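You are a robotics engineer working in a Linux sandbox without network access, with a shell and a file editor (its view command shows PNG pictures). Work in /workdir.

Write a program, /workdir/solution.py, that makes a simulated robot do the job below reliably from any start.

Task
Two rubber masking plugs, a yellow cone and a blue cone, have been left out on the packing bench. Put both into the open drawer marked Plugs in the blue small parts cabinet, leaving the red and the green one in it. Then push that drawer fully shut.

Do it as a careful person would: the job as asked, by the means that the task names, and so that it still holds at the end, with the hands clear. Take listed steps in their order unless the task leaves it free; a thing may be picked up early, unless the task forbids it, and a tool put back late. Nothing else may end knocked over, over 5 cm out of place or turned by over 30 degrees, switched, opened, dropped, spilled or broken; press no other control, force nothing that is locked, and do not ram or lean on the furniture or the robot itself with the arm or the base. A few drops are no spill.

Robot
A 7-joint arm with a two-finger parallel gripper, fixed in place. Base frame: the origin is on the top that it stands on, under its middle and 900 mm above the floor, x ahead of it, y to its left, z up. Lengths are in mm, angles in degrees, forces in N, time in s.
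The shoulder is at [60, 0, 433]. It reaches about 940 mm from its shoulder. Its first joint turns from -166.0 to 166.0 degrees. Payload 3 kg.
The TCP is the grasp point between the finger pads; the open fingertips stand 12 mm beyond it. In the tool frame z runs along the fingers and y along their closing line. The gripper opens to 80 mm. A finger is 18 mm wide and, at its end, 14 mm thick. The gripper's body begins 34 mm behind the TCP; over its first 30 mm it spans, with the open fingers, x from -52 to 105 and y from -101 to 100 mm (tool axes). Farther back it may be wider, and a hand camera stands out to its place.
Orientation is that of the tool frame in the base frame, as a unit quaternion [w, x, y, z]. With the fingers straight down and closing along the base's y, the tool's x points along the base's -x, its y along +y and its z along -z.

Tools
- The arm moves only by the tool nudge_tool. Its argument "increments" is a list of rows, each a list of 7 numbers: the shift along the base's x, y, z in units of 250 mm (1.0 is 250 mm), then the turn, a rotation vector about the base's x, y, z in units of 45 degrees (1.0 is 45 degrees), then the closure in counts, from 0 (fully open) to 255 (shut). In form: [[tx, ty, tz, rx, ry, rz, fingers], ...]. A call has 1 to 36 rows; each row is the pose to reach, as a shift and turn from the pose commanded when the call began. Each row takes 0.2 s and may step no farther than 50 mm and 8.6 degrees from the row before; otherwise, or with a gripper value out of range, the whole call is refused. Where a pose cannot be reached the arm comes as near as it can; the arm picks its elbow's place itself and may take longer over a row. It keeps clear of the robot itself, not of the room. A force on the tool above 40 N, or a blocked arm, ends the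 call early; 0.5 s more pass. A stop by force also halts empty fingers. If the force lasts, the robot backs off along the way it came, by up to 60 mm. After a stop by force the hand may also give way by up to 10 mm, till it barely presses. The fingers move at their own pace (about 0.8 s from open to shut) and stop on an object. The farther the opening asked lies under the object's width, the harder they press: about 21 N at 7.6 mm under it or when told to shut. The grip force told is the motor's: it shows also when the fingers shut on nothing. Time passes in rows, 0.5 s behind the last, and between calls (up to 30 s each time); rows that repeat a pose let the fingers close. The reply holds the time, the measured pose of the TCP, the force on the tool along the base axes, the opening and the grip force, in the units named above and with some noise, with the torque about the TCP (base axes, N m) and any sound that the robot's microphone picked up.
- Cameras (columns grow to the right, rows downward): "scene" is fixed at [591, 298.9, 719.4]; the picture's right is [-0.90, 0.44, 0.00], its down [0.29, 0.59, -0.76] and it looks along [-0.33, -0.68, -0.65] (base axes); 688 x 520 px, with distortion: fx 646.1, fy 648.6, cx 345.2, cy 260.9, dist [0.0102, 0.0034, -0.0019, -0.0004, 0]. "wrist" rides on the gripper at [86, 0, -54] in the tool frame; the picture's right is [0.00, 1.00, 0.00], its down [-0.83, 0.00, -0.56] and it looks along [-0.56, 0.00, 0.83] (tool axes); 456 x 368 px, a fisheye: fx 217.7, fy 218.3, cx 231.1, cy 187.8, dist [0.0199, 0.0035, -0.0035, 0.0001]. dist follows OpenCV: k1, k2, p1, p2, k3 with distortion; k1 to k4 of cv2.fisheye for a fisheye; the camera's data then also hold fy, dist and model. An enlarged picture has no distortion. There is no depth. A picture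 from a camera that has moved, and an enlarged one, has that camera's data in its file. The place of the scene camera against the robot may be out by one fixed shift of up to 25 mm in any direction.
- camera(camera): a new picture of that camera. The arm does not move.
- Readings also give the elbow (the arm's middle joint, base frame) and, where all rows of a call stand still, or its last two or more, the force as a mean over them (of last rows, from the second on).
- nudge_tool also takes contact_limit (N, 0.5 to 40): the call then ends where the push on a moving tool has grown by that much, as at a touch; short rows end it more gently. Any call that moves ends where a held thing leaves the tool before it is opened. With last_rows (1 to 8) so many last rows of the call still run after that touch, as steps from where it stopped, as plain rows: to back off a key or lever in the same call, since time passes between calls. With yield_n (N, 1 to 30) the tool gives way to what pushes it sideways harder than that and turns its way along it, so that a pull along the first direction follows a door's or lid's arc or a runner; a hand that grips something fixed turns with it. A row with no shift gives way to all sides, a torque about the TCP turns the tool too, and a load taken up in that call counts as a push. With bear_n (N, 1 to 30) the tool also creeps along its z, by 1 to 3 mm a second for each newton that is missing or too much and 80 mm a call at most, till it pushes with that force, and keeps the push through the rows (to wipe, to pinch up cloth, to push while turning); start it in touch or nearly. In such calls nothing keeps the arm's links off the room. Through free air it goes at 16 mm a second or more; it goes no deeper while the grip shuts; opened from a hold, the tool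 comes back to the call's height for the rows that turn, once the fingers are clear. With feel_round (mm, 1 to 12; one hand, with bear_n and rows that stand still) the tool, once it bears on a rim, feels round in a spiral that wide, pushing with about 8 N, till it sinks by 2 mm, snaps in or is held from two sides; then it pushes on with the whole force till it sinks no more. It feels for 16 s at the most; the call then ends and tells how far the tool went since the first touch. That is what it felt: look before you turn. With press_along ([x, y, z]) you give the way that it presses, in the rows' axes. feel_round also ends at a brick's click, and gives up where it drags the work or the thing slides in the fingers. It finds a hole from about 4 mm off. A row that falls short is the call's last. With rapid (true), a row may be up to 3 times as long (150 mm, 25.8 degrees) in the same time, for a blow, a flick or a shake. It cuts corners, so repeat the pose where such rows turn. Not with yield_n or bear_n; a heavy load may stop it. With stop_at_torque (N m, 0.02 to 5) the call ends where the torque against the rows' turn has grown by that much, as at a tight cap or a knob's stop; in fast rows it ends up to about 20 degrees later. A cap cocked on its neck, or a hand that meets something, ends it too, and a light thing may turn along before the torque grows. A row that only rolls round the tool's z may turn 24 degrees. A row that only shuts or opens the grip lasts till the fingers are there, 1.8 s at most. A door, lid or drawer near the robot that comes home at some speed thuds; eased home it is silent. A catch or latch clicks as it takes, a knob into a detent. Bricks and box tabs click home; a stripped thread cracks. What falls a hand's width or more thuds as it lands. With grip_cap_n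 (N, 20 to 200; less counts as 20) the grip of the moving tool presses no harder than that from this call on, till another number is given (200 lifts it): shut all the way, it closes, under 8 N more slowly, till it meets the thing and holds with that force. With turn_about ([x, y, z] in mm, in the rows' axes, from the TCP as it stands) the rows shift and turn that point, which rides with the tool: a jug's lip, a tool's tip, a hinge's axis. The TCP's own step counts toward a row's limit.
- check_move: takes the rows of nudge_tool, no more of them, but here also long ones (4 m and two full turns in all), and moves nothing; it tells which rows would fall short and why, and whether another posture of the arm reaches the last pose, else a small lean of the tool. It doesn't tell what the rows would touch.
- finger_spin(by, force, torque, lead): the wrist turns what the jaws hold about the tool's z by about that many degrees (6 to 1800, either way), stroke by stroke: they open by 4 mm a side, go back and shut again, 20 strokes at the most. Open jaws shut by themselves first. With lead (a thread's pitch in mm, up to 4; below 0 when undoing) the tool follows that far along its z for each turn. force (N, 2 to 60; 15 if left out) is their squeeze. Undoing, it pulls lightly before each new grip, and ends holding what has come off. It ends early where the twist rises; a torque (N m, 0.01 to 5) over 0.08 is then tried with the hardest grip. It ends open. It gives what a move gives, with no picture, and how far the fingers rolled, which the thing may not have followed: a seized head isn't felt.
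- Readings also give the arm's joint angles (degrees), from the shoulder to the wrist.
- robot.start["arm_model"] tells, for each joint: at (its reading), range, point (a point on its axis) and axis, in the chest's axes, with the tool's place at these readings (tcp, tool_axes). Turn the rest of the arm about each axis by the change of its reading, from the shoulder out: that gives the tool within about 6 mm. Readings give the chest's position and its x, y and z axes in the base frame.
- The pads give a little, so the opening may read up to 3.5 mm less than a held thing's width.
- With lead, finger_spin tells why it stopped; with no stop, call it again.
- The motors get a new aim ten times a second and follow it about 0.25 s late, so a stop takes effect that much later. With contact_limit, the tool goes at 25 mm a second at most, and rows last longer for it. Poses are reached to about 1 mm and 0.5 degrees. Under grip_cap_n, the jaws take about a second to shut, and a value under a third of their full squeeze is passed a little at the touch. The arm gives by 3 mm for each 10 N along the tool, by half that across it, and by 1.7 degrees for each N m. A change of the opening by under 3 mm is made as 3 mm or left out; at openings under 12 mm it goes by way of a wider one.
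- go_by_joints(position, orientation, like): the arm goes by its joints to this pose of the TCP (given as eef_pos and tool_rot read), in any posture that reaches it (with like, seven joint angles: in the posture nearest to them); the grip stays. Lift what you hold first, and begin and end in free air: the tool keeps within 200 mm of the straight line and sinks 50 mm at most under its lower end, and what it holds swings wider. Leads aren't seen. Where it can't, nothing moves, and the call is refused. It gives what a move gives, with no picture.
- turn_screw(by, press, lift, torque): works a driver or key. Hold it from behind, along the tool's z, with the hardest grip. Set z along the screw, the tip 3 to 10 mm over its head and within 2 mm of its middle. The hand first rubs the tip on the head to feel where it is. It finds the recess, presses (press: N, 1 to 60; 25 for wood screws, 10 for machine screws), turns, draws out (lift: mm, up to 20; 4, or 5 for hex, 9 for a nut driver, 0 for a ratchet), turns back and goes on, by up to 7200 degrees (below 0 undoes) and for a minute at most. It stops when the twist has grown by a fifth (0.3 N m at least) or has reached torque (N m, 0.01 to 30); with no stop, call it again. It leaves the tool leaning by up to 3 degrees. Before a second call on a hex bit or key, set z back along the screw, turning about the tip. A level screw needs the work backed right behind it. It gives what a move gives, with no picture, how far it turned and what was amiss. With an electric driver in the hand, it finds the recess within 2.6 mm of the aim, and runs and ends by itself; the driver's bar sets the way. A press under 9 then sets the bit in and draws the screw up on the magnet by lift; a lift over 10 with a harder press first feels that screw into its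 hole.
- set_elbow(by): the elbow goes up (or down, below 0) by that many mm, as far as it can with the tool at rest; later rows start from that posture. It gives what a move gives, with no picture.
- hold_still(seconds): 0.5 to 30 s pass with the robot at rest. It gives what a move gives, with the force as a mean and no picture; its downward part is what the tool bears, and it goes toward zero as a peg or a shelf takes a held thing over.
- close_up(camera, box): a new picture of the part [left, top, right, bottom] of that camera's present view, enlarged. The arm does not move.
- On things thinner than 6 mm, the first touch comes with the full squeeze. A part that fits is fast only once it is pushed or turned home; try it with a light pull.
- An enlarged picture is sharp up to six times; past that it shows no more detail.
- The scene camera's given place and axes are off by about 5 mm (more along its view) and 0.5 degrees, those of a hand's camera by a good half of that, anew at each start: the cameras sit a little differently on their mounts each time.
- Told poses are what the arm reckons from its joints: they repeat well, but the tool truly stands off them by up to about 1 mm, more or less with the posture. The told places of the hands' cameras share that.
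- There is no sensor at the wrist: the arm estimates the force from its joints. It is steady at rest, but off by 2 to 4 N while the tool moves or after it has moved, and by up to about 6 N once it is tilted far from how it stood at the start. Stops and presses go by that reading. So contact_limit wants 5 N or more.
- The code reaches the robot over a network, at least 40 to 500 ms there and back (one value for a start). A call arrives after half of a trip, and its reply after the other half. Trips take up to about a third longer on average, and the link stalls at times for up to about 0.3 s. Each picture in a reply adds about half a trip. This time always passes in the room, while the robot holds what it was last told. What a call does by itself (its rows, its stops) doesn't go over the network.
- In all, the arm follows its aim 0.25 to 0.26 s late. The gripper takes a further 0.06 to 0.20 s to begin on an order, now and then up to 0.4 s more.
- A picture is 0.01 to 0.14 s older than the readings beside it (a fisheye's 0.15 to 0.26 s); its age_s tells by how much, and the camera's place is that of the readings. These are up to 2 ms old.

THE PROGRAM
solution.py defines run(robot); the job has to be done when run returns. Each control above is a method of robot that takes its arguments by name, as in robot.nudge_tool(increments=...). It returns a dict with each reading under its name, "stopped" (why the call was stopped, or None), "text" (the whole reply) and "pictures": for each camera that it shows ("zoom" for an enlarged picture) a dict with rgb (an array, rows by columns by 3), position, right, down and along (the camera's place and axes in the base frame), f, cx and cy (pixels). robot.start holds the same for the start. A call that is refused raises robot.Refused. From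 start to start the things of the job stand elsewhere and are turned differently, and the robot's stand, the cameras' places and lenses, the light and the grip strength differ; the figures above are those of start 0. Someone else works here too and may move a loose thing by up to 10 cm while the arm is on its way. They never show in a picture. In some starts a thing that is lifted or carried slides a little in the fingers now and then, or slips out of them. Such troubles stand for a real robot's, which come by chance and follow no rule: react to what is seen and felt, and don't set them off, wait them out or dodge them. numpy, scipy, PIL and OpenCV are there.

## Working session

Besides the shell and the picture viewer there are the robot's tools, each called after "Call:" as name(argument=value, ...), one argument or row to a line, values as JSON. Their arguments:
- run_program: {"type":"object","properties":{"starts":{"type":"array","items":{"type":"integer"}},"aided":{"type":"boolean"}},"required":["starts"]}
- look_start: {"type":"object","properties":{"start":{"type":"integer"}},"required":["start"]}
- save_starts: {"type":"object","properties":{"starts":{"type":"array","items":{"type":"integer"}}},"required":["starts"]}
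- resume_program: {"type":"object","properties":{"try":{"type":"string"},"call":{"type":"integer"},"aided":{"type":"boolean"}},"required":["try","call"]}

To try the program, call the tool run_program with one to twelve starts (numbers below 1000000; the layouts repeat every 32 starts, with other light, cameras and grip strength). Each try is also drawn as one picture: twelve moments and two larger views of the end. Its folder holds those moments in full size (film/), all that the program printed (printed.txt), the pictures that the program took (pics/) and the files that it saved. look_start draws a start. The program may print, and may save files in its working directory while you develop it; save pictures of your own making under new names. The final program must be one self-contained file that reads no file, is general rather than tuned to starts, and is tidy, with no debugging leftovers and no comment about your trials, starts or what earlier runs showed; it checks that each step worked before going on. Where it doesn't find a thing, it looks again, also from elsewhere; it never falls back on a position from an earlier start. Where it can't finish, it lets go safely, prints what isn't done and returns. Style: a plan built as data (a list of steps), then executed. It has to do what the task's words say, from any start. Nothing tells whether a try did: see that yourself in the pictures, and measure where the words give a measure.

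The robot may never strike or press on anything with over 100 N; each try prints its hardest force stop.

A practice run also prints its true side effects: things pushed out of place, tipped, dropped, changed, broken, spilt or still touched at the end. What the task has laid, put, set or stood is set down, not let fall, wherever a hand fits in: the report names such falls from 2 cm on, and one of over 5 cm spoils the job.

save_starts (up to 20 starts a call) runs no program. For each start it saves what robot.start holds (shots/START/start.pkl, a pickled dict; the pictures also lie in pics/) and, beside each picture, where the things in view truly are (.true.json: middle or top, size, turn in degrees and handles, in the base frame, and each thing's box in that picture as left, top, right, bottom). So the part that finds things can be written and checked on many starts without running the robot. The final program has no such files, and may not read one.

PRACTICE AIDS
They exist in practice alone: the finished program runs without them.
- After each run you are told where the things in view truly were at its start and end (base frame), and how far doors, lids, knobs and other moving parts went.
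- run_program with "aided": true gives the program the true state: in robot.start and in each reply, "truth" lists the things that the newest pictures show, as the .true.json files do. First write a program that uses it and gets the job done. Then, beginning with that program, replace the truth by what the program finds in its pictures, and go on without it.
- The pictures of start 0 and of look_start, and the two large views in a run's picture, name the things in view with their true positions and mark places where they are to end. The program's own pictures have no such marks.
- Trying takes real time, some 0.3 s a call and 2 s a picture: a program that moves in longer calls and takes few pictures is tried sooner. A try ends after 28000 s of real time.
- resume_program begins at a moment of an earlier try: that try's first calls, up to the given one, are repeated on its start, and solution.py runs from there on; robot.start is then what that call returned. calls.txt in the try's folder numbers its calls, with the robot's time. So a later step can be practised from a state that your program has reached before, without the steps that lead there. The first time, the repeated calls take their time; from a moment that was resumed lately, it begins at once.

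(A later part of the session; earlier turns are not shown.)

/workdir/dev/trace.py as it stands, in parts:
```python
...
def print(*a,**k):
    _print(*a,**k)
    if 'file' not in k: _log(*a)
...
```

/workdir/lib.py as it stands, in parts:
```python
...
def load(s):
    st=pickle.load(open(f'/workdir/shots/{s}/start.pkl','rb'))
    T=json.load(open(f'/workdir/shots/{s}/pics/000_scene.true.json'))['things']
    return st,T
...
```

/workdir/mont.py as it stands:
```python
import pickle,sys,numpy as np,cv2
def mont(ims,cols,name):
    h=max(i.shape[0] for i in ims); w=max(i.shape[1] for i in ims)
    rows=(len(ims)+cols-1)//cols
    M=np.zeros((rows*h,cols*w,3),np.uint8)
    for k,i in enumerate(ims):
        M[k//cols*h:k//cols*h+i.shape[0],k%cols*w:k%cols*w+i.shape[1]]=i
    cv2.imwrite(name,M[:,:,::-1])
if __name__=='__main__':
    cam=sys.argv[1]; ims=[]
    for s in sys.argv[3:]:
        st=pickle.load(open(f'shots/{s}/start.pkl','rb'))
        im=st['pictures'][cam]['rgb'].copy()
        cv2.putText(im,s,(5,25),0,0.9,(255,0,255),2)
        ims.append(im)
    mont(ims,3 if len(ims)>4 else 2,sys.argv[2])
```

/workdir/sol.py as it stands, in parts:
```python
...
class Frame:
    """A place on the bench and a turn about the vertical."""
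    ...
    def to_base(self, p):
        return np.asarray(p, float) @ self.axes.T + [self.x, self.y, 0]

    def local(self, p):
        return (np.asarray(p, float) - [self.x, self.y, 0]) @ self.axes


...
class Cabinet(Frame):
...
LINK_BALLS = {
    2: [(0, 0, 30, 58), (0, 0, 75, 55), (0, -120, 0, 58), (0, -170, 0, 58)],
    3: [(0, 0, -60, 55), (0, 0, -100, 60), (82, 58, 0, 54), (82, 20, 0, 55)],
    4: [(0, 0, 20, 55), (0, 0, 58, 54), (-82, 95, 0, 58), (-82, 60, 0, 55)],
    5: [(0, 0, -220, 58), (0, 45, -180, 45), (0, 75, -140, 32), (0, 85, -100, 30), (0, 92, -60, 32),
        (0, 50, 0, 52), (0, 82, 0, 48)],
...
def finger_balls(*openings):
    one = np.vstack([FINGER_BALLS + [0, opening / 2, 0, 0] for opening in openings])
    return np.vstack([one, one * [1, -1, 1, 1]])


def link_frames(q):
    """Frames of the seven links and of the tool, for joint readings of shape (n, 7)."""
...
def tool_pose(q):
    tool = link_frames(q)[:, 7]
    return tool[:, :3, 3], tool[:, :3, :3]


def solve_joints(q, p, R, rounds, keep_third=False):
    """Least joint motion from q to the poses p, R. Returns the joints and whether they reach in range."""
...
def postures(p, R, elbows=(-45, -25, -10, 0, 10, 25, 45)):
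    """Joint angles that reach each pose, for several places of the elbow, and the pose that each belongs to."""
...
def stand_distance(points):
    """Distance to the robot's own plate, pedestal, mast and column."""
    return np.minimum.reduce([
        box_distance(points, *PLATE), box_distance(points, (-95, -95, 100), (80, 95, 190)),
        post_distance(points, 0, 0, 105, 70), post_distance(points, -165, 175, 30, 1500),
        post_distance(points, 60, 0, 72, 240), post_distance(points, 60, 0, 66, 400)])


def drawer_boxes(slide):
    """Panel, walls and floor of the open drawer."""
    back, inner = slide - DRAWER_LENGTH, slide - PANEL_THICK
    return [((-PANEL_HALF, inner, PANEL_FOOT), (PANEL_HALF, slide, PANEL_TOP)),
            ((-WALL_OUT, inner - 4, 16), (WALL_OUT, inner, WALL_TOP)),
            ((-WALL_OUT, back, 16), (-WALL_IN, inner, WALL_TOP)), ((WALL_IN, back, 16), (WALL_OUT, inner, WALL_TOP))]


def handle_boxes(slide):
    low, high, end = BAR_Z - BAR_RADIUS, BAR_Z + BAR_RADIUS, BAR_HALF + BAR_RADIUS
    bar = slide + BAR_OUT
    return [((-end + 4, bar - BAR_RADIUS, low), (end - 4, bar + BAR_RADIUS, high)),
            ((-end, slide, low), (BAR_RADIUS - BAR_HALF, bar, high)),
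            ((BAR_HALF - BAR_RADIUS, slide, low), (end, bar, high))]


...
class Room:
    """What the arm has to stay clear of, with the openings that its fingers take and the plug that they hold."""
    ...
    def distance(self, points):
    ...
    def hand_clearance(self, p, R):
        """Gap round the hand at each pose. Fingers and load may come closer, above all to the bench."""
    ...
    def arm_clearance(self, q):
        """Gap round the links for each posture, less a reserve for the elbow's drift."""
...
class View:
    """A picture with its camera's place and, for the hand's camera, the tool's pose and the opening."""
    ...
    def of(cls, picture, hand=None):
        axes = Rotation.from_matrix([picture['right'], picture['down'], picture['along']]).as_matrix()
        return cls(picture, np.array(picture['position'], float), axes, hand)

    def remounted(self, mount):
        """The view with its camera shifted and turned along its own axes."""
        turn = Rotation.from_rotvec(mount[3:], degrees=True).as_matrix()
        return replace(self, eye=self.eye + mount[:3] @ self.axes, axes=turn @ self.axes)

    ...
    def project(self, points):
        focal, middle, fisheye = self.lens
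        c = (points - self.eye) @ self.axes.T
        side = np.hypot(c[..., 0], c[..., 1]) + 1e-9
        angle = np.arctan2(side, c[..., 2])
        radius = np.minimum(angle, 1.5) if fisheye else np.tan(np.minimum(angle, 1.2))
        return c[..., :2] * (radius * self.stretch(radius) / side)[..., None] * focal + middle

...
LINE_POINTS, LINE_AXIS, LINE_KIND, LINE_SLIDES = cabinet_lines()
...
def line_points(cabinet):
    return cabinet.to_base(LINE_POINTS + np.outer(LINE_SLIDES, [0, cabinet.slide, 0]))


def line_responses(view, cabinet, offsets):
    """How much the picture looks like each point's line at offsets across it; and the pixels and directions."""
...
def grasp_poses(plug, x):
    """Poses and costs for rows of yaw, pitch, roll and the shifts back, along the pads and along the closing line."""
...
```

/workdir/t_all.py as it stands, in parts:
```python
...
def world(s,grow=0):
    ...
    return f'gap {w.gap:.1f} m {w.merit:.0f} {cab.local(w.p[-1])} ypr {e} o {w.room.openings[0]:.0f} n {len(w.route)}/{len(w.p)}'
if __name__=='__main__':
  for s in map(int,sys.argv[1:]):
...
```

```bash
cd /workdir; cat > lg.sh <<'E'
#!/bin/bash
# compact log
sed -E 's/ \[[- 0-9]+\] (stopped[^;]{0,45})?.*$/ \1/; s/ q \[.*\] / /; s/ +/ /g; s/\[ /[/g' /workdir/runs/$1/log.txt | sed -n "${2:-1},${3:-400}p" | cut -c1-150
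E
chmod +x lg.sh; ./lg.sh 013_start1 | grep -v "^ see" | head -130
```

```text
 1 nudge [267.2 -331.5 480.6] w 80.0 F [0.2, 1.5, 1.1] 
spot_cabinet (array([121.9, -512.1, 314.5, 130. ]), 152)
spot_cabinet (array([135.4, -520.1, 315. , 130. ]), 159)
fit_cabinet (array([134.1, -520.3, 315.3, 130.3]), array([-4.2, 0.4, -3.2, 0.3, -0.4, 0.3]), np.float64(0.65))
measure_slide 130.5
find_clutter [[164, -141, 37, 110, 89, 44], [364, -320, 0, 56, 86, 35], [534, -549, 45, 192, 270, 89]]
done: find the cabinet and the plugs
plan_grasp gap 11.6 m 9 [-156.9 107.9 20.9] ypr [-142. -15. -0.] o 38 n 1/8 0s
 15 nudge [-149.7 130.9 110.6] w 38.0 F [0.4, 1.2, 0.2] 
 17 nudge [-156.3 124.2 55.6] w 38.0 F [0.4, -1.1, 1.1] 
 19 nudge [-157.4 107.9 21. ] w 38.0 F [0.0, -0.7, 1.7] 
 20 nudge [-157.6 108. 21.5] w 17.0 F [0.5, -0.5, 1.5] 
 21 nudge [-149.2 131.1 110.9] w 0.0 F [0.7, 0.9, 0.8] stopped in row 8: the held thing left the tool
 22 nudge [-149.2 130.9 110.8] w 0.0 F [0.6, 0.9, 0.8] 
 setback: the blue plug is not between the fingers
 26 nudge [-20.2 200.1 190.3] w 80.0 F [-0.2, 1.4, 0.4] 
fit_cabinet (array([134.3, -520.5, 315.3, 130.4]), array([-4.5, 1.4, -3.4, 0.1, -0.5, 0.4]), np.float64(0.58))
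measure_slide 130.5
find_clutter [[165, -139, 34, 113, 88, 44], [365, -318, 0, 58, 90, 32], [497, -551, 42, 182, 235, 50]]
plan_grasp gap 12.2 m 11 [-149.6 131.3 21. ] ypr [-53. -0. -0.] o 38 n 1/7 0s
 36 nudge [-142. 138.4 102.8] w 37.5 F [1.7, 0.5, 0.2] 
 38 nudge [-146.2 135.6 61.9] w 37.5 F [0.6, 0.9, 1.1] 
 40 nudge [-149.9 130.9 21.2] w 37.5 F [0.3, 1.5, 2.1] 
 41 nudge [-149.9 131. 21.1] w 17.0 F [0.2, 1.3, 1.9] 
 42 nudge [-142.2 138.9 102.9] w 0.0 F [-0.4, 0.6, 0.1] stopped in row 7: the held thing left the tool
 43 nudge [-142.2 138.9 102.8] w 0.0 F [-0.5, 0.5, -0.2] 
 setback: the blue plug is not between the fingers
 46 nudge [-20. 199.7 190. ] w 80.0 F [1.1, 1.5, 0.4] 
fit_cabinet (array([133.9, -520.5, 315.2, 130.7]), array([-4.4, 1.1, -3.6, 0.2, -0.4, 0.3]), np.float64(0.6))
measure_slide 130.5
find_clutter [[165, -139, 36, 113, 89, 44], [365, -319, 0, 58, 90, 32], [501, -552, 44, 181, 237, 50]]
plan_grasp gap 8.1 m 1 [-145.7 119.4 17.5] ypr [-53. -0. 0.] o 38 n 1/8 0s
 56 nudge [-141.1 138.9 104.6] w 38.0 F [0.8, -0.5, 1.3] 
 58 nudge [-144.4 135.1 63.6] w 38.0 F [-0.1, 0.6, 1.0] 
 60 nudge [-146.2 119.5 17.9] w 38.0 F [0.3, 1.4, 0.7] 
 61 nudge [-146.3 119.5 17.5] w 27.5 F [0.2, 1.7, 0.2] 
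 62 nudge [-140.7 139.4 105. ] w 27.5 F [0.6, 0.9, 1.8] 
plan_stowing gap 2.5 m 8 [-11.2 100. 40.5] ypr [90. 0. -0.] o 34 n 2/11 0s
 65 go_by [-24.1 187.7 145.8] w 0.0 F [-0.4, 1.5, 0.2] 
 setback: a move was stopped (the held thing left the tool; the commanded pose is now the measured one)
 67 nudge [-19.8 199.9 190.3] w 79.5 F [-0.7, 1.1, -0.4] 
fit_cabinet (array([134.2, -520.4, 315.3, 130.2]), array([-4.2, 0.9, -3.3, 0.2, -0.5, 0.4]), np.float64(0.6))
measure_slide 130.0
find_clutter [[165, -139, 34, 114, 89, 44], [365, -319, 0, 58, 88, 32], [500, -551, 43, 180, 238, 50]]
plan_grasp gap 11.1 m 10 [21.1 243.6 21. ] ypr [-120. 0. 0.] o 38 n 1/7 0s
 77 nudge [17.2 240. 102.7] w 38.2 F [0.5, 1.0, 0.2] 
 79 nudge [18.1 239.7 61.6] w 38.2 F [0.7, 1.5, 1.7] 
 81 nudge [20.5 244.5 20.9] w 38.2 F [1.1, 0.5, 1.2] 
 82 nudge [20.6 244.3 21. ] w 19.0 F [1.0, 0.5, 1.5] 
 83 nudge [17.2 239.5 102.6] w 19.0 F [0.1, 0.8, 1.1] 
plan_stowing gap 3.9 m 8 [-15.5 98. 41.9] ypr [90. 0. -0.] o 25 n 1/12 0s
 85 nudge [-15.6 98. 75. ] w 19.0 F [0.3, 0.8, 2.2] 
 86 nudge [-14.9 98.3 42. ] w 19.0 F [0.8, -0.2, 1.5] 
 87 nudge [-15. 98.4 42. ] w 25.0 F [0.9, -0.2, 1.3] 
 88 nudge [-15.6 117.1 145.8] w 25.0 F [0.1, 0.2, -0.3] 
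 92 nudge [-0.2 160.4 170.1] w 80.0 F [0.6, 0.2, 1.0] 
done: put the blue plug into the drawer
plan_grasp gap 12.2 m 8 [-278.8 103.3 21. ] ypr [75. 0. -0.] o 38 n 2/8 1s
 99 nudge [-255.2 110.6 111.2] w 37.5 F [-0.6, 2.0, 0.0] 
 101 nudge [-264.9 107. 56.7] w 37.5 F [0.8, 1.9, 0.4] 
 103 nudge [-279. 103. 20.8] w 37.5 F [0.1, 0.2, 0.6] 
 104 nudge [-278.5 103.7 20.6] w 17.2 F [-0.2, -0.2, 0.5] 
 105 nudge [-255. 110.2 111.5] w 17.2 F [0.9, 0.9, -0.5] 
plan_stowing gap 3.9 m 10 [16.4 99. 41.9] ypr [90. -0. -0.] o 23 n 2/11 0s
 109 nudge [16. 98.9 62.9] w 17.2 F [0.3, 1.1, 0.3] 
 110 nudge [17.4 98.7 58.9] w 17.2 F [-0.1, 0.4, 0.8] stopped in row 2: the force on the tool changed by a
 111 nudge [15.9 119.6 141.3] w 17.2 F [-0.5, 0.5, 0.1] 
plan_stowing gap 3.0 m 3 [16.4 92. 41.9] ypr [90. 0. 0.] o 23 n 1/20 0s
 113 nudge [16.8 91.9 105.1] w 17.2 F [1.1, 0.5, 1.2] 
 114 nudge [16.3 92. 62.3] w 17.2 F [0.0, 0.6, 0.9] 
 115 nudge [16.8 91.7 58.9] w 17.2 F [1.0, 1.2, 1.5] stopped in row 3: the force on the tool changed by a
 116 nudge [15.6 116.5 145.5] w 17.2 F [-0.9, 0.5, 0.6] 
plan_stowing gap 3.5 m 14 [10.9 103. 41.9] ypr [90. 0. -0.] o 23 n 1/11 0s
 118 nudge [11.3 103.2 58.9] w 17.2 F [0.9, 0.6, 1.9] 
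 119 nudge [10.9 102.8 58.9] w 17.2 F [0.6, -0.1, 2.2] stopped in row 2: the force on the tool changed by a
 120 nudge [10.9 102.8 59. ] w 23.2 F [0.9, -0.1, 0.6] 
 121 nudge [10.9 113.8 142.1] w 23.2 F [0.2, 0.2, -0.8] 
 125 nudge [-0.1 159.9 170.4] w 79.8 F [-0.2, 0.3, 0.3] 
done: put the yellow plug into the drawer
plan_slide gap 7.3 m 12 [-0. 183.6 49.5] ypr [-90. -52. 0.] o 0 n 1/6 0s
 128 nudge [0.2 191.9 113. ] w 0.0 F [0.2, 0.9, 2.2] 
 129 nudge [-0.3 183.8 49.2] w 0.0 F [0.6, 0.1, 3.3] 
 130 nudge [-0.7 53.7 50.3] w 0.0 F [1.2, 6.0, 5.4] 
 131 nudge [-0.7 43.4 50.2] w 0.0 F [11.2, 25.1, 11.9] 
 132 nudge [0.3 172.1 47.8] w 0.0 F [1.8, -1.0, 3.2] 
 133 nudge [0.5 191.5 113.3] w 0.0 F [-0.8, -0.3, 1.3] 
 136 nudge [-19.8 199.8 190.1] w 80.0 F [-0.5, 0.8, 1.1] 
measure_slide 2.0
done: push the drawer shut
real 377s
```

View /workdir/runs/013_start1/film.png

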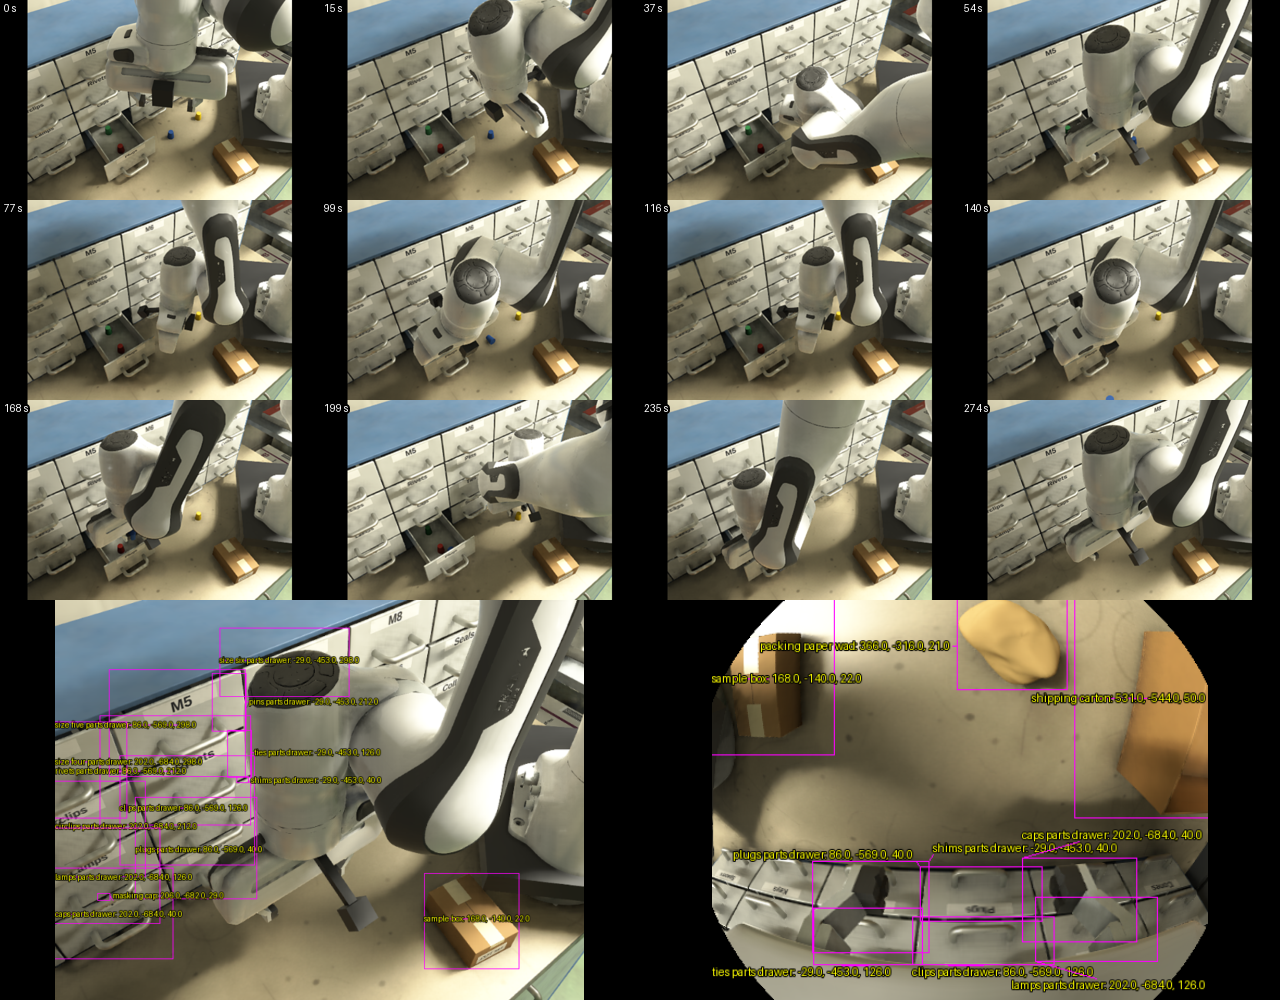

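```bash
cd /workdir; grep -n -E "see|plan_|setback|done" runs/013_start1/log.txt | sed -E 's/ +/ /g; s/\[ /[/g' | cut -c1-150 | sed -n '17,60p'; cat > shots.py <<'E'
import pickle,sys,numpy as np,cv2
from mont import mont
d=pickle.load(open(f'runs/{sys.argv[1]}/shots.pkl','rb'))
ks=[int(k) for k in sys.argv[2:]] or range(len(d['shots']))
ims=[]
for k in ks:
    im=np.ascontiguousarray((255*(d['shots'][k]['pic']['rgb']/255.)**0.75).astype(np.uint8));cv2.putText(im,f"{k} t{d['shots'][k]['t']:.0f}",(5,20),0,0.6,(255,0,255),2);ims.append(im)
print(len(d['shots']));mont(ims,3,'v/a.png')
E
python shots.py 013_start1 17 18 23 24 25 28
```

```text
35: see y[-278.1 103.8 13. ]x4 b[-149.1 133. 13. ]x4 r[2.5 69.3 34. ]x3 g[-1.1 -13.3 34. ]x1
40: setback: the blue plug is not between the fingers
45: see y[-279.1 102.6 13. ]x1 b[-145.9 118.9 9.5][-0.7 -0.7 -0.1]x1 r[2.7 70. 34. ]x1 g[-1. -16.7 34. ]x1
46: see y[-278.8 103.2 13. ]x2 b[-145.8 119.2 9.5][-0.7 -0.7 -0.1]x2 r[2.7 70. 34. ]x1 g[-1. -13.8 34. ]x2
47: see y[-278.8 103.3 13. ]x3 b[-145.8 119.2 9.5][-0.7 -0.7 -0.1]x3 r[2.6 69.6 34. ]x2
48: see y[-278.9 103.3 13. ]x4 b[-145.7 119.4 9.5][-0.7 -0.7 -0.1]x4 r[2.6 69.5 34. ]x3 g[-1.2 -12.8 34. ]x1
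49:plan_grasp gap 8.1 m 1 [-145.7 119.4 17.5] ypr [-53. -0. 0.] o 38 n 1/8 q [-77. 20. 0. 164. 2. -4. -162.] 0s
51: see y[-278.9 103.4 13. ]x4 b[-145.7 120.1 9.5][-0.7 -0.7 -0.1]x4 r[2.6 69.5 34. ]x3 g[-1.2 -12.8 34. ]x1
53: see y[-278.6 103.5 13. ]x4 b[-145.5 120.5 9.5][-0.7 -0.7 -0.1]x4 r[2.6 69.5 34. ]x3 g[-1.2 -12.8 34. ]x1
57:plan_stowing gap 2.5 m 8 [-11.2 100. 40.5] ypr [90. 0. -0.] o 34 n 2/11 q [-39. 24. -25. 143. 35. 18. 39.] 0s
59: setback: a move was stopped (the held thing left the tool; the commanded pose is now the measured one)
64: see y[-279.2 102.5 13. ]x1 b[20.9 243.1 13. ][-0. -0. -1.]x1 r[2.5 68.9 34. ]x1 g[-1.5 -16.6 34. ]x1
65: see y[-278.9 103.4 13. ]x2 b[21. 243.3 13. ][-0. -0. -1.]x2 r[2.5 68.9 34. ]x1 g[-1.7 -13.9 34. ]x2
66: see y[-278.7 103.3 13. ]x3 b[21.3 243.7 13. ][-0. -0. -1.]x3 r[2.6 69.5 34. ]x2
67: see y[-278.7 103.4 13. ]x4 b[21.1 243.6 13. ][-0. -0. -1.]x4 r[2.7 69.2 34. ]x3 g[-1.1 -13.7 34. ]x1
68:plan_grasp gap 11.1 m 10 [21.1 243.6 21. ] ypr [-120. 0. 0.] o 38 n 1/7 q [-23. 31. -23. 141. 49. 15. -106.] 0s
70: see y[-278.7 103.4 13. ]x4 b[21.7 244.4 13. ][-0. -0. -1.]x4 r[2.7 69.2 34. ]x3 g[-1.1 -13.7 34. ]x1
72: see y[-278.7 103.4 13. ]x4 b[21.9 244.2 13. ][-0. -0. -1.]x4 r[2.7 69.2 34. ]x3 g[-1.1 -13.7 34. ]x1
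76:plan_stowing gap 3.9 m 8 [-15.5 98. 41.9] ypr [90. 0. -0.] o 25 n 1/12 q [-38. 23. -27. 144. 34. 19. 39.] 0s
82: see y[-278.8 103.3 13. ]x4 r[2.6 69.3 34. ]x4 b[-18.5 100.5 34. ]x1
83:done: put the blue plug into the drawer
84:plan_grasp gap 12.2 m 8 [-278.8 103.3 21. ] ypr [75. 0. -0.] o 38 n 2/8 q [1. 51. -62. 165. 105. 45. -11.] 1s
86: see y[-279. 103.6 13. ]x4 r[2.6 69.3 34. ]x4 b[-18.5 100.5 34. ]x1
88: see y[-279.6 103.9 13. ]x4 r[2.6 69.3 34. ]x4 b[-18.5 100.5 34. ]x1
92:plan_stowing gap 3.9 m 10 [16.4 99. 41.9] ypr [90. -0. -0.] o 23 n 2/11 q [-23. 31. -39. 137. 48. 26. 31.] 0s
96:plan_stowing gap 3.0 m 3 [16.4 92. 41.9] ypr [90. 0. 0.] o 23 n 1/20 q [-22. 31. -40. 137. 47. 24. 32.] 0s
101:plan_stowing gap 3.5 m 14 [10.9 103. 41.9] ypr [90. 0. -0.] o 23 n 1/11 q [-37. 26. -28. 139. 27. 20. 50.] 0s
107: see r[2.6 69.4 34. ]x4 b[-19. 100.6 34. ]x2 y[10.8 103.8 34. ]x1
108:done: put the yellow plug into the drawer
109:plan_slide gap 7.3 m 12 [-0. 183.6 49.5] ypr [-90. -52. 0.] o 0 n 1/6 q [-30. 31. -16. 137. -77. 45. -17.] 0s
118:done: push the drawer shut
30
```

View /workdir/v/a.png

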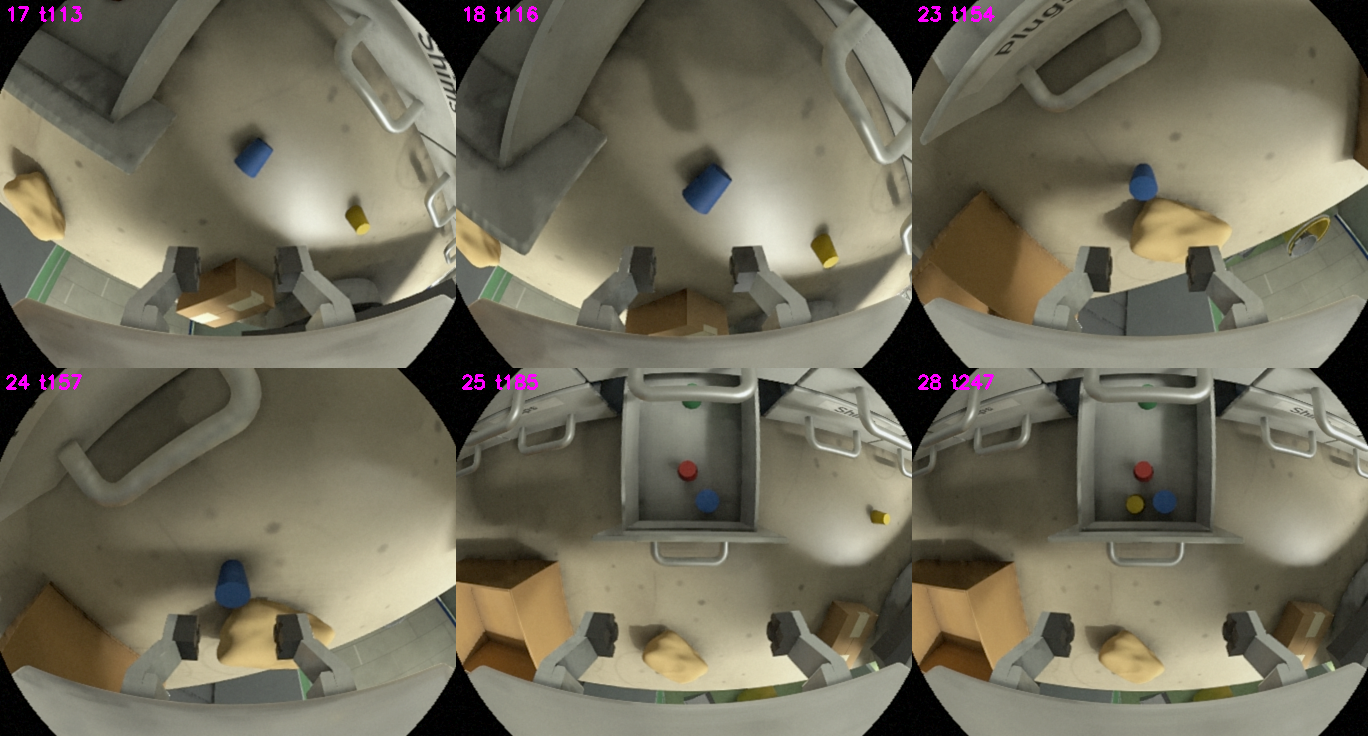

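```bash
cd /workdir; for s in 2 4 7; do ./lg.sh 013_start$s | grep -v "^ see" | grep -A5 -E "plan_slide" | grep -v "^--" | sed -n '1p;4,5p'; grep -E "plan_grasp|plan_relay|stopped|measure_slide|real" runs/013_start$s/log.txt | sed -E 's/ \[[- 0-9]+\] (stopped[^;]{0,45})?.*$/ \1/; s/ q \[.*\] / /; s/ +/ /g; s/\[ /[/g' | cut -c1-120; done
```

```text
plan_slide gap 6.7 m 11 [-0. 185. 49.5] ypr [-75. -52. 0.] o 0 n 1/6 0s
 60 nudge [-0.1 53.9 49.7] w 0.0 F [-3.9, 2.1, -0.7] 
 61 nudge [-0.1 45.5 49.2] w 0.0 F [-3.3, 24.2, 1.1] 
measure_slide 130.0
plan_grasp gap 11.4 m 11 [-96.6 240.2 20.7] ypr [-23. 15. -0.] o 38 n 1/7 0s
plan_grasp gap 11.6 m 8 [-193.2 142.1 20.9] ypr [-38. 15. -0.] o 38 n 2/8 1s
measure_slide 2.0
real 203s
plan_slide gap 6.7 m 11 [-0. 185.7 49.5] ypr [-75. -52. 0.] o 0 n 1/6 1s
 57 nudge [-0.6 54. 49.5] w 0.0 F [-0.1, 4.5, 0.0] 
 58 nudge [-0.3 45. 48.9] w 0.0 F [10.3, 17.7, -0.7] 
measure_slide 130.5
plan_grasp gap 11.6 m 11 [-232.3 184.6 20.9] ypr [-60. 15. -0.] o 38 n 1/7 0s
plan_grasp gap 11.6 m 11 [-268.8 137.3 20.9] ypr [-127. -15. 0.] o 38 n 2/7 1s
measure_slide 3.0
measure_slide 0.0
real 222s
plan_slide gap 7.3 m 12 [-0. 183.9 49.5] ypr [-90. -52. 0.] o 0 n 1/6 0s
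 61 nudge [0. 53.2 50.7] w 0.0 F [3.5, 4.6, 3.2] 
 62 nudge [0.5 44.7 50.9] w 0.0 F [2.1, 2.3, 5.1] stopped in row 14: the force on the tool changed by 
measure_slide 130.5
plan_grasp gap 11.6 m 8 [-177.2 88.9 20.9] ypr [128. 15. -0.] o 38 n 2/7 1s
plan_grasp gap 11.6 m 9 [-322.7 198.5 20.9] ypr [-30. 15. 0.] o 38 n 2/8 1s
 62 nudge [0.5 44.7 50.9] w 0.0 F [2.1, 2.3, 5.1] stopped in row 14: the force on the tool changed by 
measure_slide 8.5
measure_slide 2.0
real 245s
```

```bash
cd /workdir; cat > t_shut.py <<'E'
import pickle,numpy as np,sol as S,sys,cv2
from mont import mont
from dataclasses import replace
np.set_printoptions(precision=1,suppress=True,linewidth=200)
ims=[]
for r in sys.argv[1:]:
    d=pickle.load(open(f'runs/{r}/shots.pkl','rb'));cab=S.Cabinet(*d['cab'],0.)
    sh=d['shots'][-1];v=S.View.of(sh['pic'],sh['hand']).remounted(d['mount'])
    front=S.LINE_SLIDES&(S.LINE_POINTS[:,1]>-5)
    for kind in (S.RIM,S.STEP,S.BAR):
        print(r,kind,np.array([np.clip(S.line_responses(v,replace(cab,slide=s),np.zeros(1))[0][front&(S.LINE_KIND==kind)],0,.4).sum() for s in np.arange(-4,14,1.)]))
    im=cv2.resize((255*(v.picture['rgb']/255.)**0.7).astype(np.uint8),None,fx=4,fy=4,interpolation=cv2.INTER_CUBIC)
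    for p in v.project(S.line_points(cab)[front]): cv2.circle(im,tuple(((p+.5)*4-.5).round().astype(int)),1,(0,255,0),-1)
    ims.append(im[920:1380,600:1250])
mont(ims,2,'v/a.png')
E
python t_shut.py 013_start1 013_start7
```

```text
013_start1 1 [0.  0.  0.  0.  0.3 1.3 2.  2.2 2.2 2.1 2.  1.7 1.3 1.2 1.  0.7 0.5 0.2]
013_start1 2 [ 3.6  6.1 13.3 16.9 16.8 17.5 17.9 17.8 17.1 17.1 13.9 16.7 17.9 17.4 15.9 13.9 12.8 10.6]
013_start1 3 [1.5 1.7 1.5 1.5 1.7 1.9 1.8 1.4 0.9 0.6 0.9 0.9 1.5 1.8 2.1 2.2 2.3 2.3]
013_start7 1 [0.  0.  0.  0.  0.1 0.4 0.8 1.2 1.4 1.6 1.8 2.  2.  1.5 0.9 0.6 0.4 0.2]
013_start7 2 [ 2.9  4.9 12.8 16.3 16.8 17.  17.1 17.1 17.1 15.8 13.  15.  16.1 15.8 14.8 13.2 11.9  9.5]
013_start7 3 [2.  2.5 2.9 2.9 2.9 2.5 2.  1.4 1.  0.9 0.9 1.4 1.7 2.  2.2 2.2 2.3 2.3]
```

View /workdir/v/a.png

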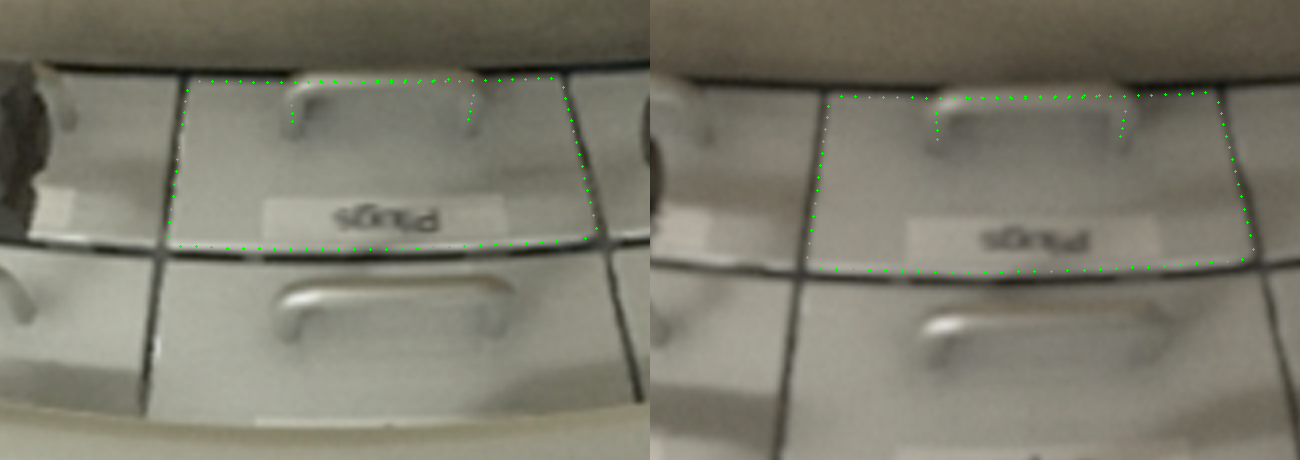

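```bash
cd /workdir; cat > top.py <<'E'
from t_all import *
from mont import mont
def top(s,extra=()):
    cab,cl,pl=world(s);im=np.full((430,560,3),255,np.uint8)
    def P(p): l=cab.local(np.array(p,float).reshape(-1,3));return np.round(np.c_[l[:,0]+470,420-l[:,1]]).astype(np.int32)
    def rect(fr,lo,hi,c): cv2.polylines(im,[P(fr.to_base([[lo[0],lo[1],0],[hi[0],lo[1],0],[hi[0],hi[1],0],[lo[0],hi[1],0]]))],True,c,1,cv2.LINE_AA)
    rect(S.Frame(0,0,0),*S.PLATE,(0,0,0));cv2.circle(im,tuple(P([0,0,0])[0]),105,(0,0,0),1);cv2.circle(im,tuple(P([60,0,0])[0]),72,(150,150,150),1)
    rect(cab,(-600,-10),(300,0),(0,0,255))
    for b in S.drawer_boxes(130)+S.handle_boxes(130): rect(cab,*b,(0,0,255))
    for k in range(-3,0): rect(cab,(163*k-40,0),(163*k+40,37),(0,0,255))
    for b in cl: rect(b,*b.box,(160,90,0))
    for p,c in zip(pl,[(220,180,0),(0,0,255)]): cv2.circle(im,tuple(P(p.centre)[0]),11,c,-1)
    cv2.putText(im,f'{s} yaw {cab.yaw:.0f} '+' '.join(str(cab.local(p.centre)[:2].round()) for p in pl),(5,20),0,0.55,(255,0,255),1)
    return im
if __name__=='__main__': mont([top(int(s)) for s in sys.argv[1:]],3,'v/a.png')
E
python top.py 3 19 27 29 6 31
```

```text
(no output)
```

View /workdir/v/a.png

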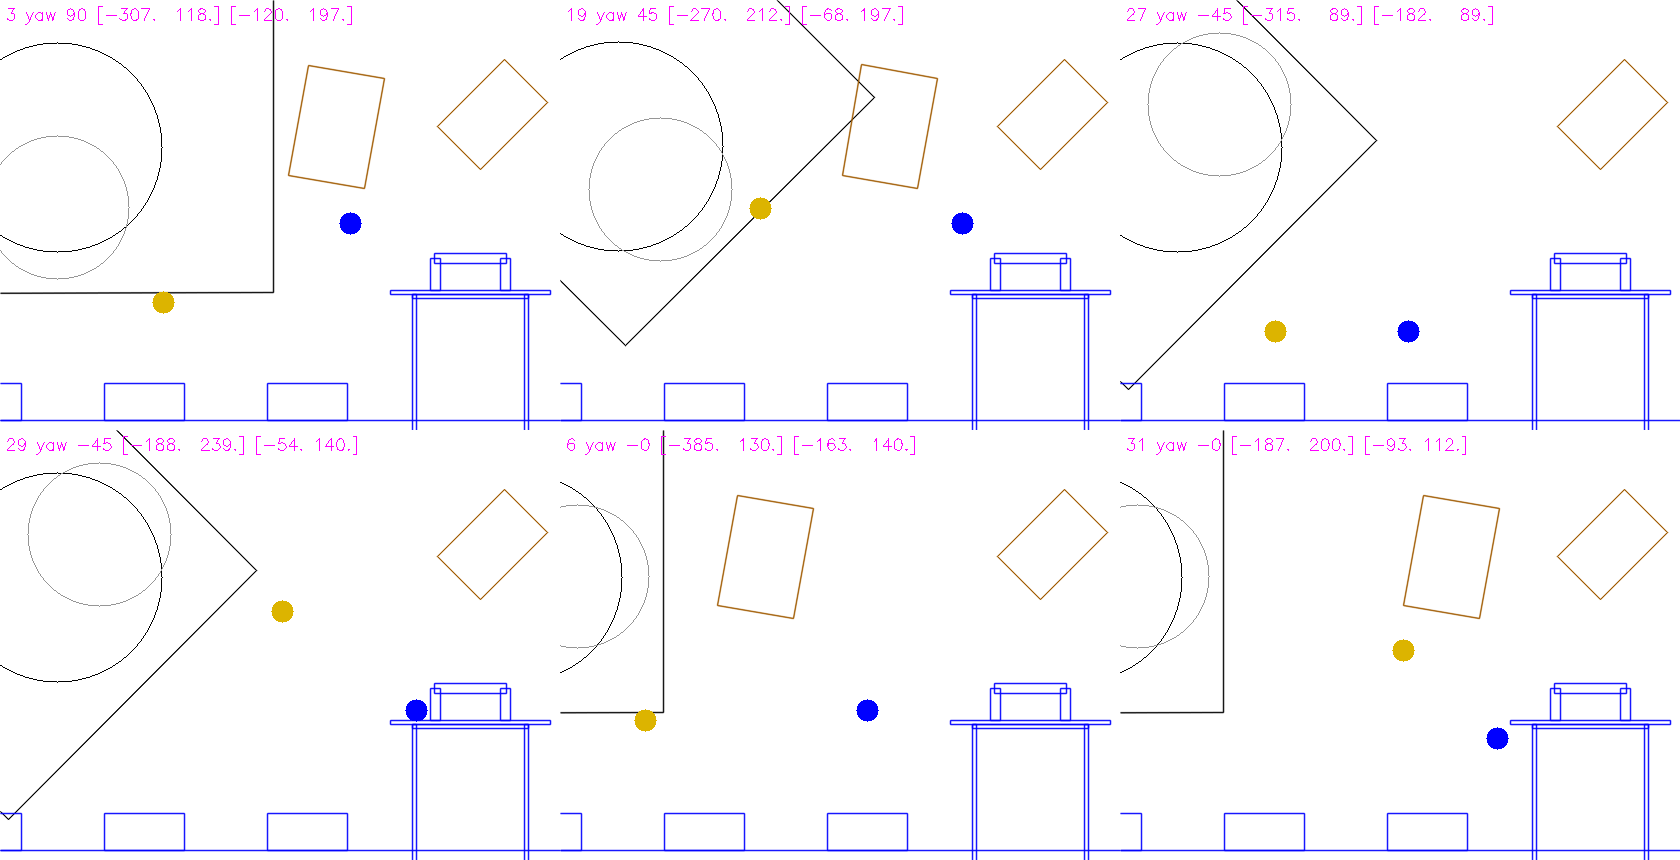

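```bash
cd /workdir; python -c "
from lib import *
st,_=load(3);print([j['range'] for j in st['arm_model']['joints']] if 'joints' in st['arm_model'] else st['arm_model'])"; cat > t_opt.py <<'E'
from t_all import *
np.set_printoptions(precision=1)
def parts(room,q):
    frames=S.link_frames(q);radii=np.concatenate([np.array(b)[:,3] for b in S.LINK_BALLS.values()])
    pts=np.concatenate([frames[:,k-1,None,:3,3]+np.array(b)[:,:3]@frames[:,k-1,:3,:3].mT for k,b in S.LINK_BALLS.items()],1)
    o=(np.minimum(room.distance(pts),pts[...,2])-radii)[0];w,wr=pts[:,12:],radii[12:]
    st=(S.stand_distance(w)-wr)[0];ap=(np.linalg.norm(w[:,3:,None]-pts[:,None,:4],axis=-1)-wr[3:,None]-radii[:4])[0]
    p,R=S.tool_pose(q);B=np.vstack([S.HAND_BALLS,S.finger_balls(*room.openings)]);P=p[0]+B[:,:3]@R[0].T
    h1=room.distance(P)-B[:,3];h2=S.stand_distance(P)-B[:,3]
    return f'arm out {o.min():.1f}#{o.argmin()} stand {st.min():.1f}#{st.argmin()+12} own {ap.min():.1f} | hand room {h1.min():.1f}@{B[h1.argmin(),:3].round()} stand {h2.min():.1f}@{B[h2.argmin(),:3].round()}'
def opt(s,k,opening,back,seed,iters=14):
    cab,cl,pl=world(s);plug=pl[k];rng=np.random.default_rng(seed)
    room=S.Room(cab,cl,(),tuple(np.arange(opening,19,-14))+(19.,))
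    lo=np.array([0,-75,-35,-3,-5,-max(0,opening/2-13)*(opening>40)]);hi=-lo;hi[0]=360;hi[3]=back
    x=rng.uniform(lo,hi,(12000,6))
    p,R,_=S.grasp_poses(plug,x);h=room.hand_clearance(p,R);i=np.argsort(-h)[:2500];x=x[i]
    q,pose=S.postures(p[i],R[i],(-80,-60,-40,-20,0,20,40,60,80));x=x[pose];g=np.minimum(h[i][pose],room.arm_clearance(q)+3)
    for it in range(iters):
        keep=[]
        for j in np.argsort(-g):
            if sum(np.abs(q[j]-q[m]).max()<25 for m in keep)<4: keep.append(j)
            if len(keep)>=32: break
        x,q,g=x[keep],q[keep],g[keep];sp=0.8**it
        x2=np.clip(x.repeat(30,0)+rng.normal(size=(30*len(x),6))*sp*[6,5,5,2,1.5,5],lo-[99,0,0,0,0,0],hi+[99,0,0,0,0,0]);q2=q.repeat(30,0);q2[:,2]+=rng.normal(size=len(q2))*sp*10
        p,R,_=S.grasp_poses(plug,x2);q2,ok=S.solve_joints(q2,p,R,8,True)
        g2=np.where(ok,np.minimum(room.hand_clearance(p,R),room.arm_clearance(q2)+3),-99)
        x,q,g=np.vstack([x,x2]),np.vstack([q,q2]),np.r_[g,g2]
    shown=[]
    for j in np.argsort(-g):
        if len(shown)<2 and all(np.abs(q[j]-q[m]).max()>40 for m in shown):
            shown.append(j);y=x[j].copy();y[0]=(y[0]-cab.yaw)%360
            print(s,opening,f'g {g[j]:.1f}',y,q[j].round(),'\n      ',parts(room,q[j][None]))
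if __name__=='__main__':
    for s in map(int,sys.argv[2:]):
        for o in (34.,80.): opt(s,0,o,float(sys.argv[1]),0)
E
python t_opt.py 11 3 19 27
```

```text
{'at': [99.24, 0.62, 0.04, 126.01, -0.01, 53.28, 99.3], 'range': [[-164.0, 164.0], [-99.0, 99.0], [-164.0, 164.0], [6.0, 174.0], [-164.0, 164.0], [-33.0, 179.0], [-209.0, 119.0]], 'point': [[60.0, 0.0, 0.0], [60.0, 0.0, 0.0], [59.5, 3.4, 316.0], [46.2, 84.8, 315.1], [-11.4, 437.5, 152.2], [-11.4, 437.5, 152.2], [-25.6, 524.5, 45.3]], 'axis': [[0.0, 0.0, 1.0], [-0.987, -0.1605, 0.0], [-0.0017, 0.0107, 0.9999], [-0.9869, -0.1612, 0.0], [-0.1293, 0.792, -0.5967], [-0.9869, -0.1613, -0.0002], [-0.0001, 0.0016, -1.0]], 'slides': [False, False, False, False, False, False, False], 'tcp': [-25.6, 524.7, -54.7], 'tool_axes': [[-1.0, 0.0004, 0.0001], [0.0004, 1.0, 0.0016], [-0.0001, 0.0016, -1.0]]}
3 34.0 g -0.4 [ 88.9 -16.8  16.7  10.9   3.2   0. ] [120.  50. -34. 162.  97.  43. -16.] 
       arm out 2.6#23 stand 65.8#19 own 184.8 | hand room 9.6@[ -30.  -18. -117.] stand 1.6@[ 96.  11. -54.]
3 34.0 g -0.5 [ 90.  -17.1  16.5  10.7   2.4   0. ] [ 55.  39.  10. 163.  70.   1.  -9.] 
       arm out 2.5#23 stand 58.6#19 own 154.0 | hand room 8.7@[ -30.  -18. -117.] stand 1.5@[  0.  68. -54.]
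3 80.0 g 0.7 [ 88.1 -15.7   9.5  11.    1.4  27. ] [146.  67. -46. 163. 112.  69. -12.] 
       arm out 3.7#23 stand 56.8#12 own 179.8 | hand room 14.3@[ -30.  -18. -117.] stand 2.8@[ 96.  11. -54.]
3 80.0 g 0.5 [ 90.7 -16.1   9.2  10.8  -0.9  26. ] [ 96.  40. -20. 160. 101.  27. -28.] 
       arm out 3.5#24 stand 73.6#23 own 187.6 | hand room 13.2@[ -30.  -18. -117.] stand 2.5@[ 14.  32. -39.]
19 34.0 g 5.7 [166.  -50.3 -22.5  11.   -1.2   0. ] [ 91.  68. -41. 150.  77.  81. -61.] 
       arm out 8.7#24 stand 114.6#23 own 244.1 | hand room 5.7@[-14.  75. -39.] stand 7.8@[ 14.  96. -39.]
19 34.0 g 5.6 [166.8 -50.  -23.2  11.   -1.7   0. ] [ 47.  46. -15. 154.  49.  46. -45.] 
       arm out 8.6#24 stand 112.1#19 own 222.6 | hand room 6.0@[-14.  75. -39.] stand 7.6@[ 14.  96. -39.]
19 80.0 g 6.3 [142.3 -43.5  -8.9  11.    5.   27. ] [ 83.  53. -34. 157.  83.  64. -47.] 
       arm out 12.5#24 stand 98.1#23 own 208.2 | hand room 3.5@[ -5.  60. -24.] stand 8.4@[ 96. -11. -54.]
19 80.0 g 6.3 [143.1 -44.  -10.   10.8   4.7  27. ] [ -6.  42.  16. 165.   3.  18.   3.] 
       arm out 9.4#24 stand 57.5#19 own 143.1 | hand room 3.5@[ -5.  60. -24.] stand 8.3@[ 96. -11. -54.]
27 34.0 g 13.5 [300.9  -6.5 -28.   11.    5.    0. ] [ -97.   36.  -10.  155. -127.   28.  -50.] 
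       arm out 16.8#19 stand 59.9#18 own 139.2 | hand room 13.6@[ 14.  96. -39.] stand 15.5@[-48.  12. -51.]
27 34.0 g 13.3 [300.5  -6.2 -28.   10.8   4.3   0. ] [-143.   38.   23.  159. -126.   49.  -69.] 
       arm out 19.0#19 stand 31.7#18 own 118.6 | hand room 13.3@[108.  11. -72.] stand 15.3@[-48.  12. -51.]
27 80.0 g 17.7 [300.3   1.8 -19.7  11.   -4.2 -27. ] [-37.  54. -26. 152. 126.  12. 100.] 
       arm out 50.3#18 stand 80.1#19 own 204.1 | hand room 17.7@[108.  11. -72.] stand 19.9@[-48.  12. -51.]
27 80.0 g 15.0 [293.  -10.9 -19.1  10.5   3.3 -25.5] [-155.   41.   30.  160. -132.   47.  -62.] 
       arm out 18.2#19 stand 23.8#18 own 119.9 | hand room 15.0@[108. -11. -72.] stand 17.0@[-14.  96. -39.]
```

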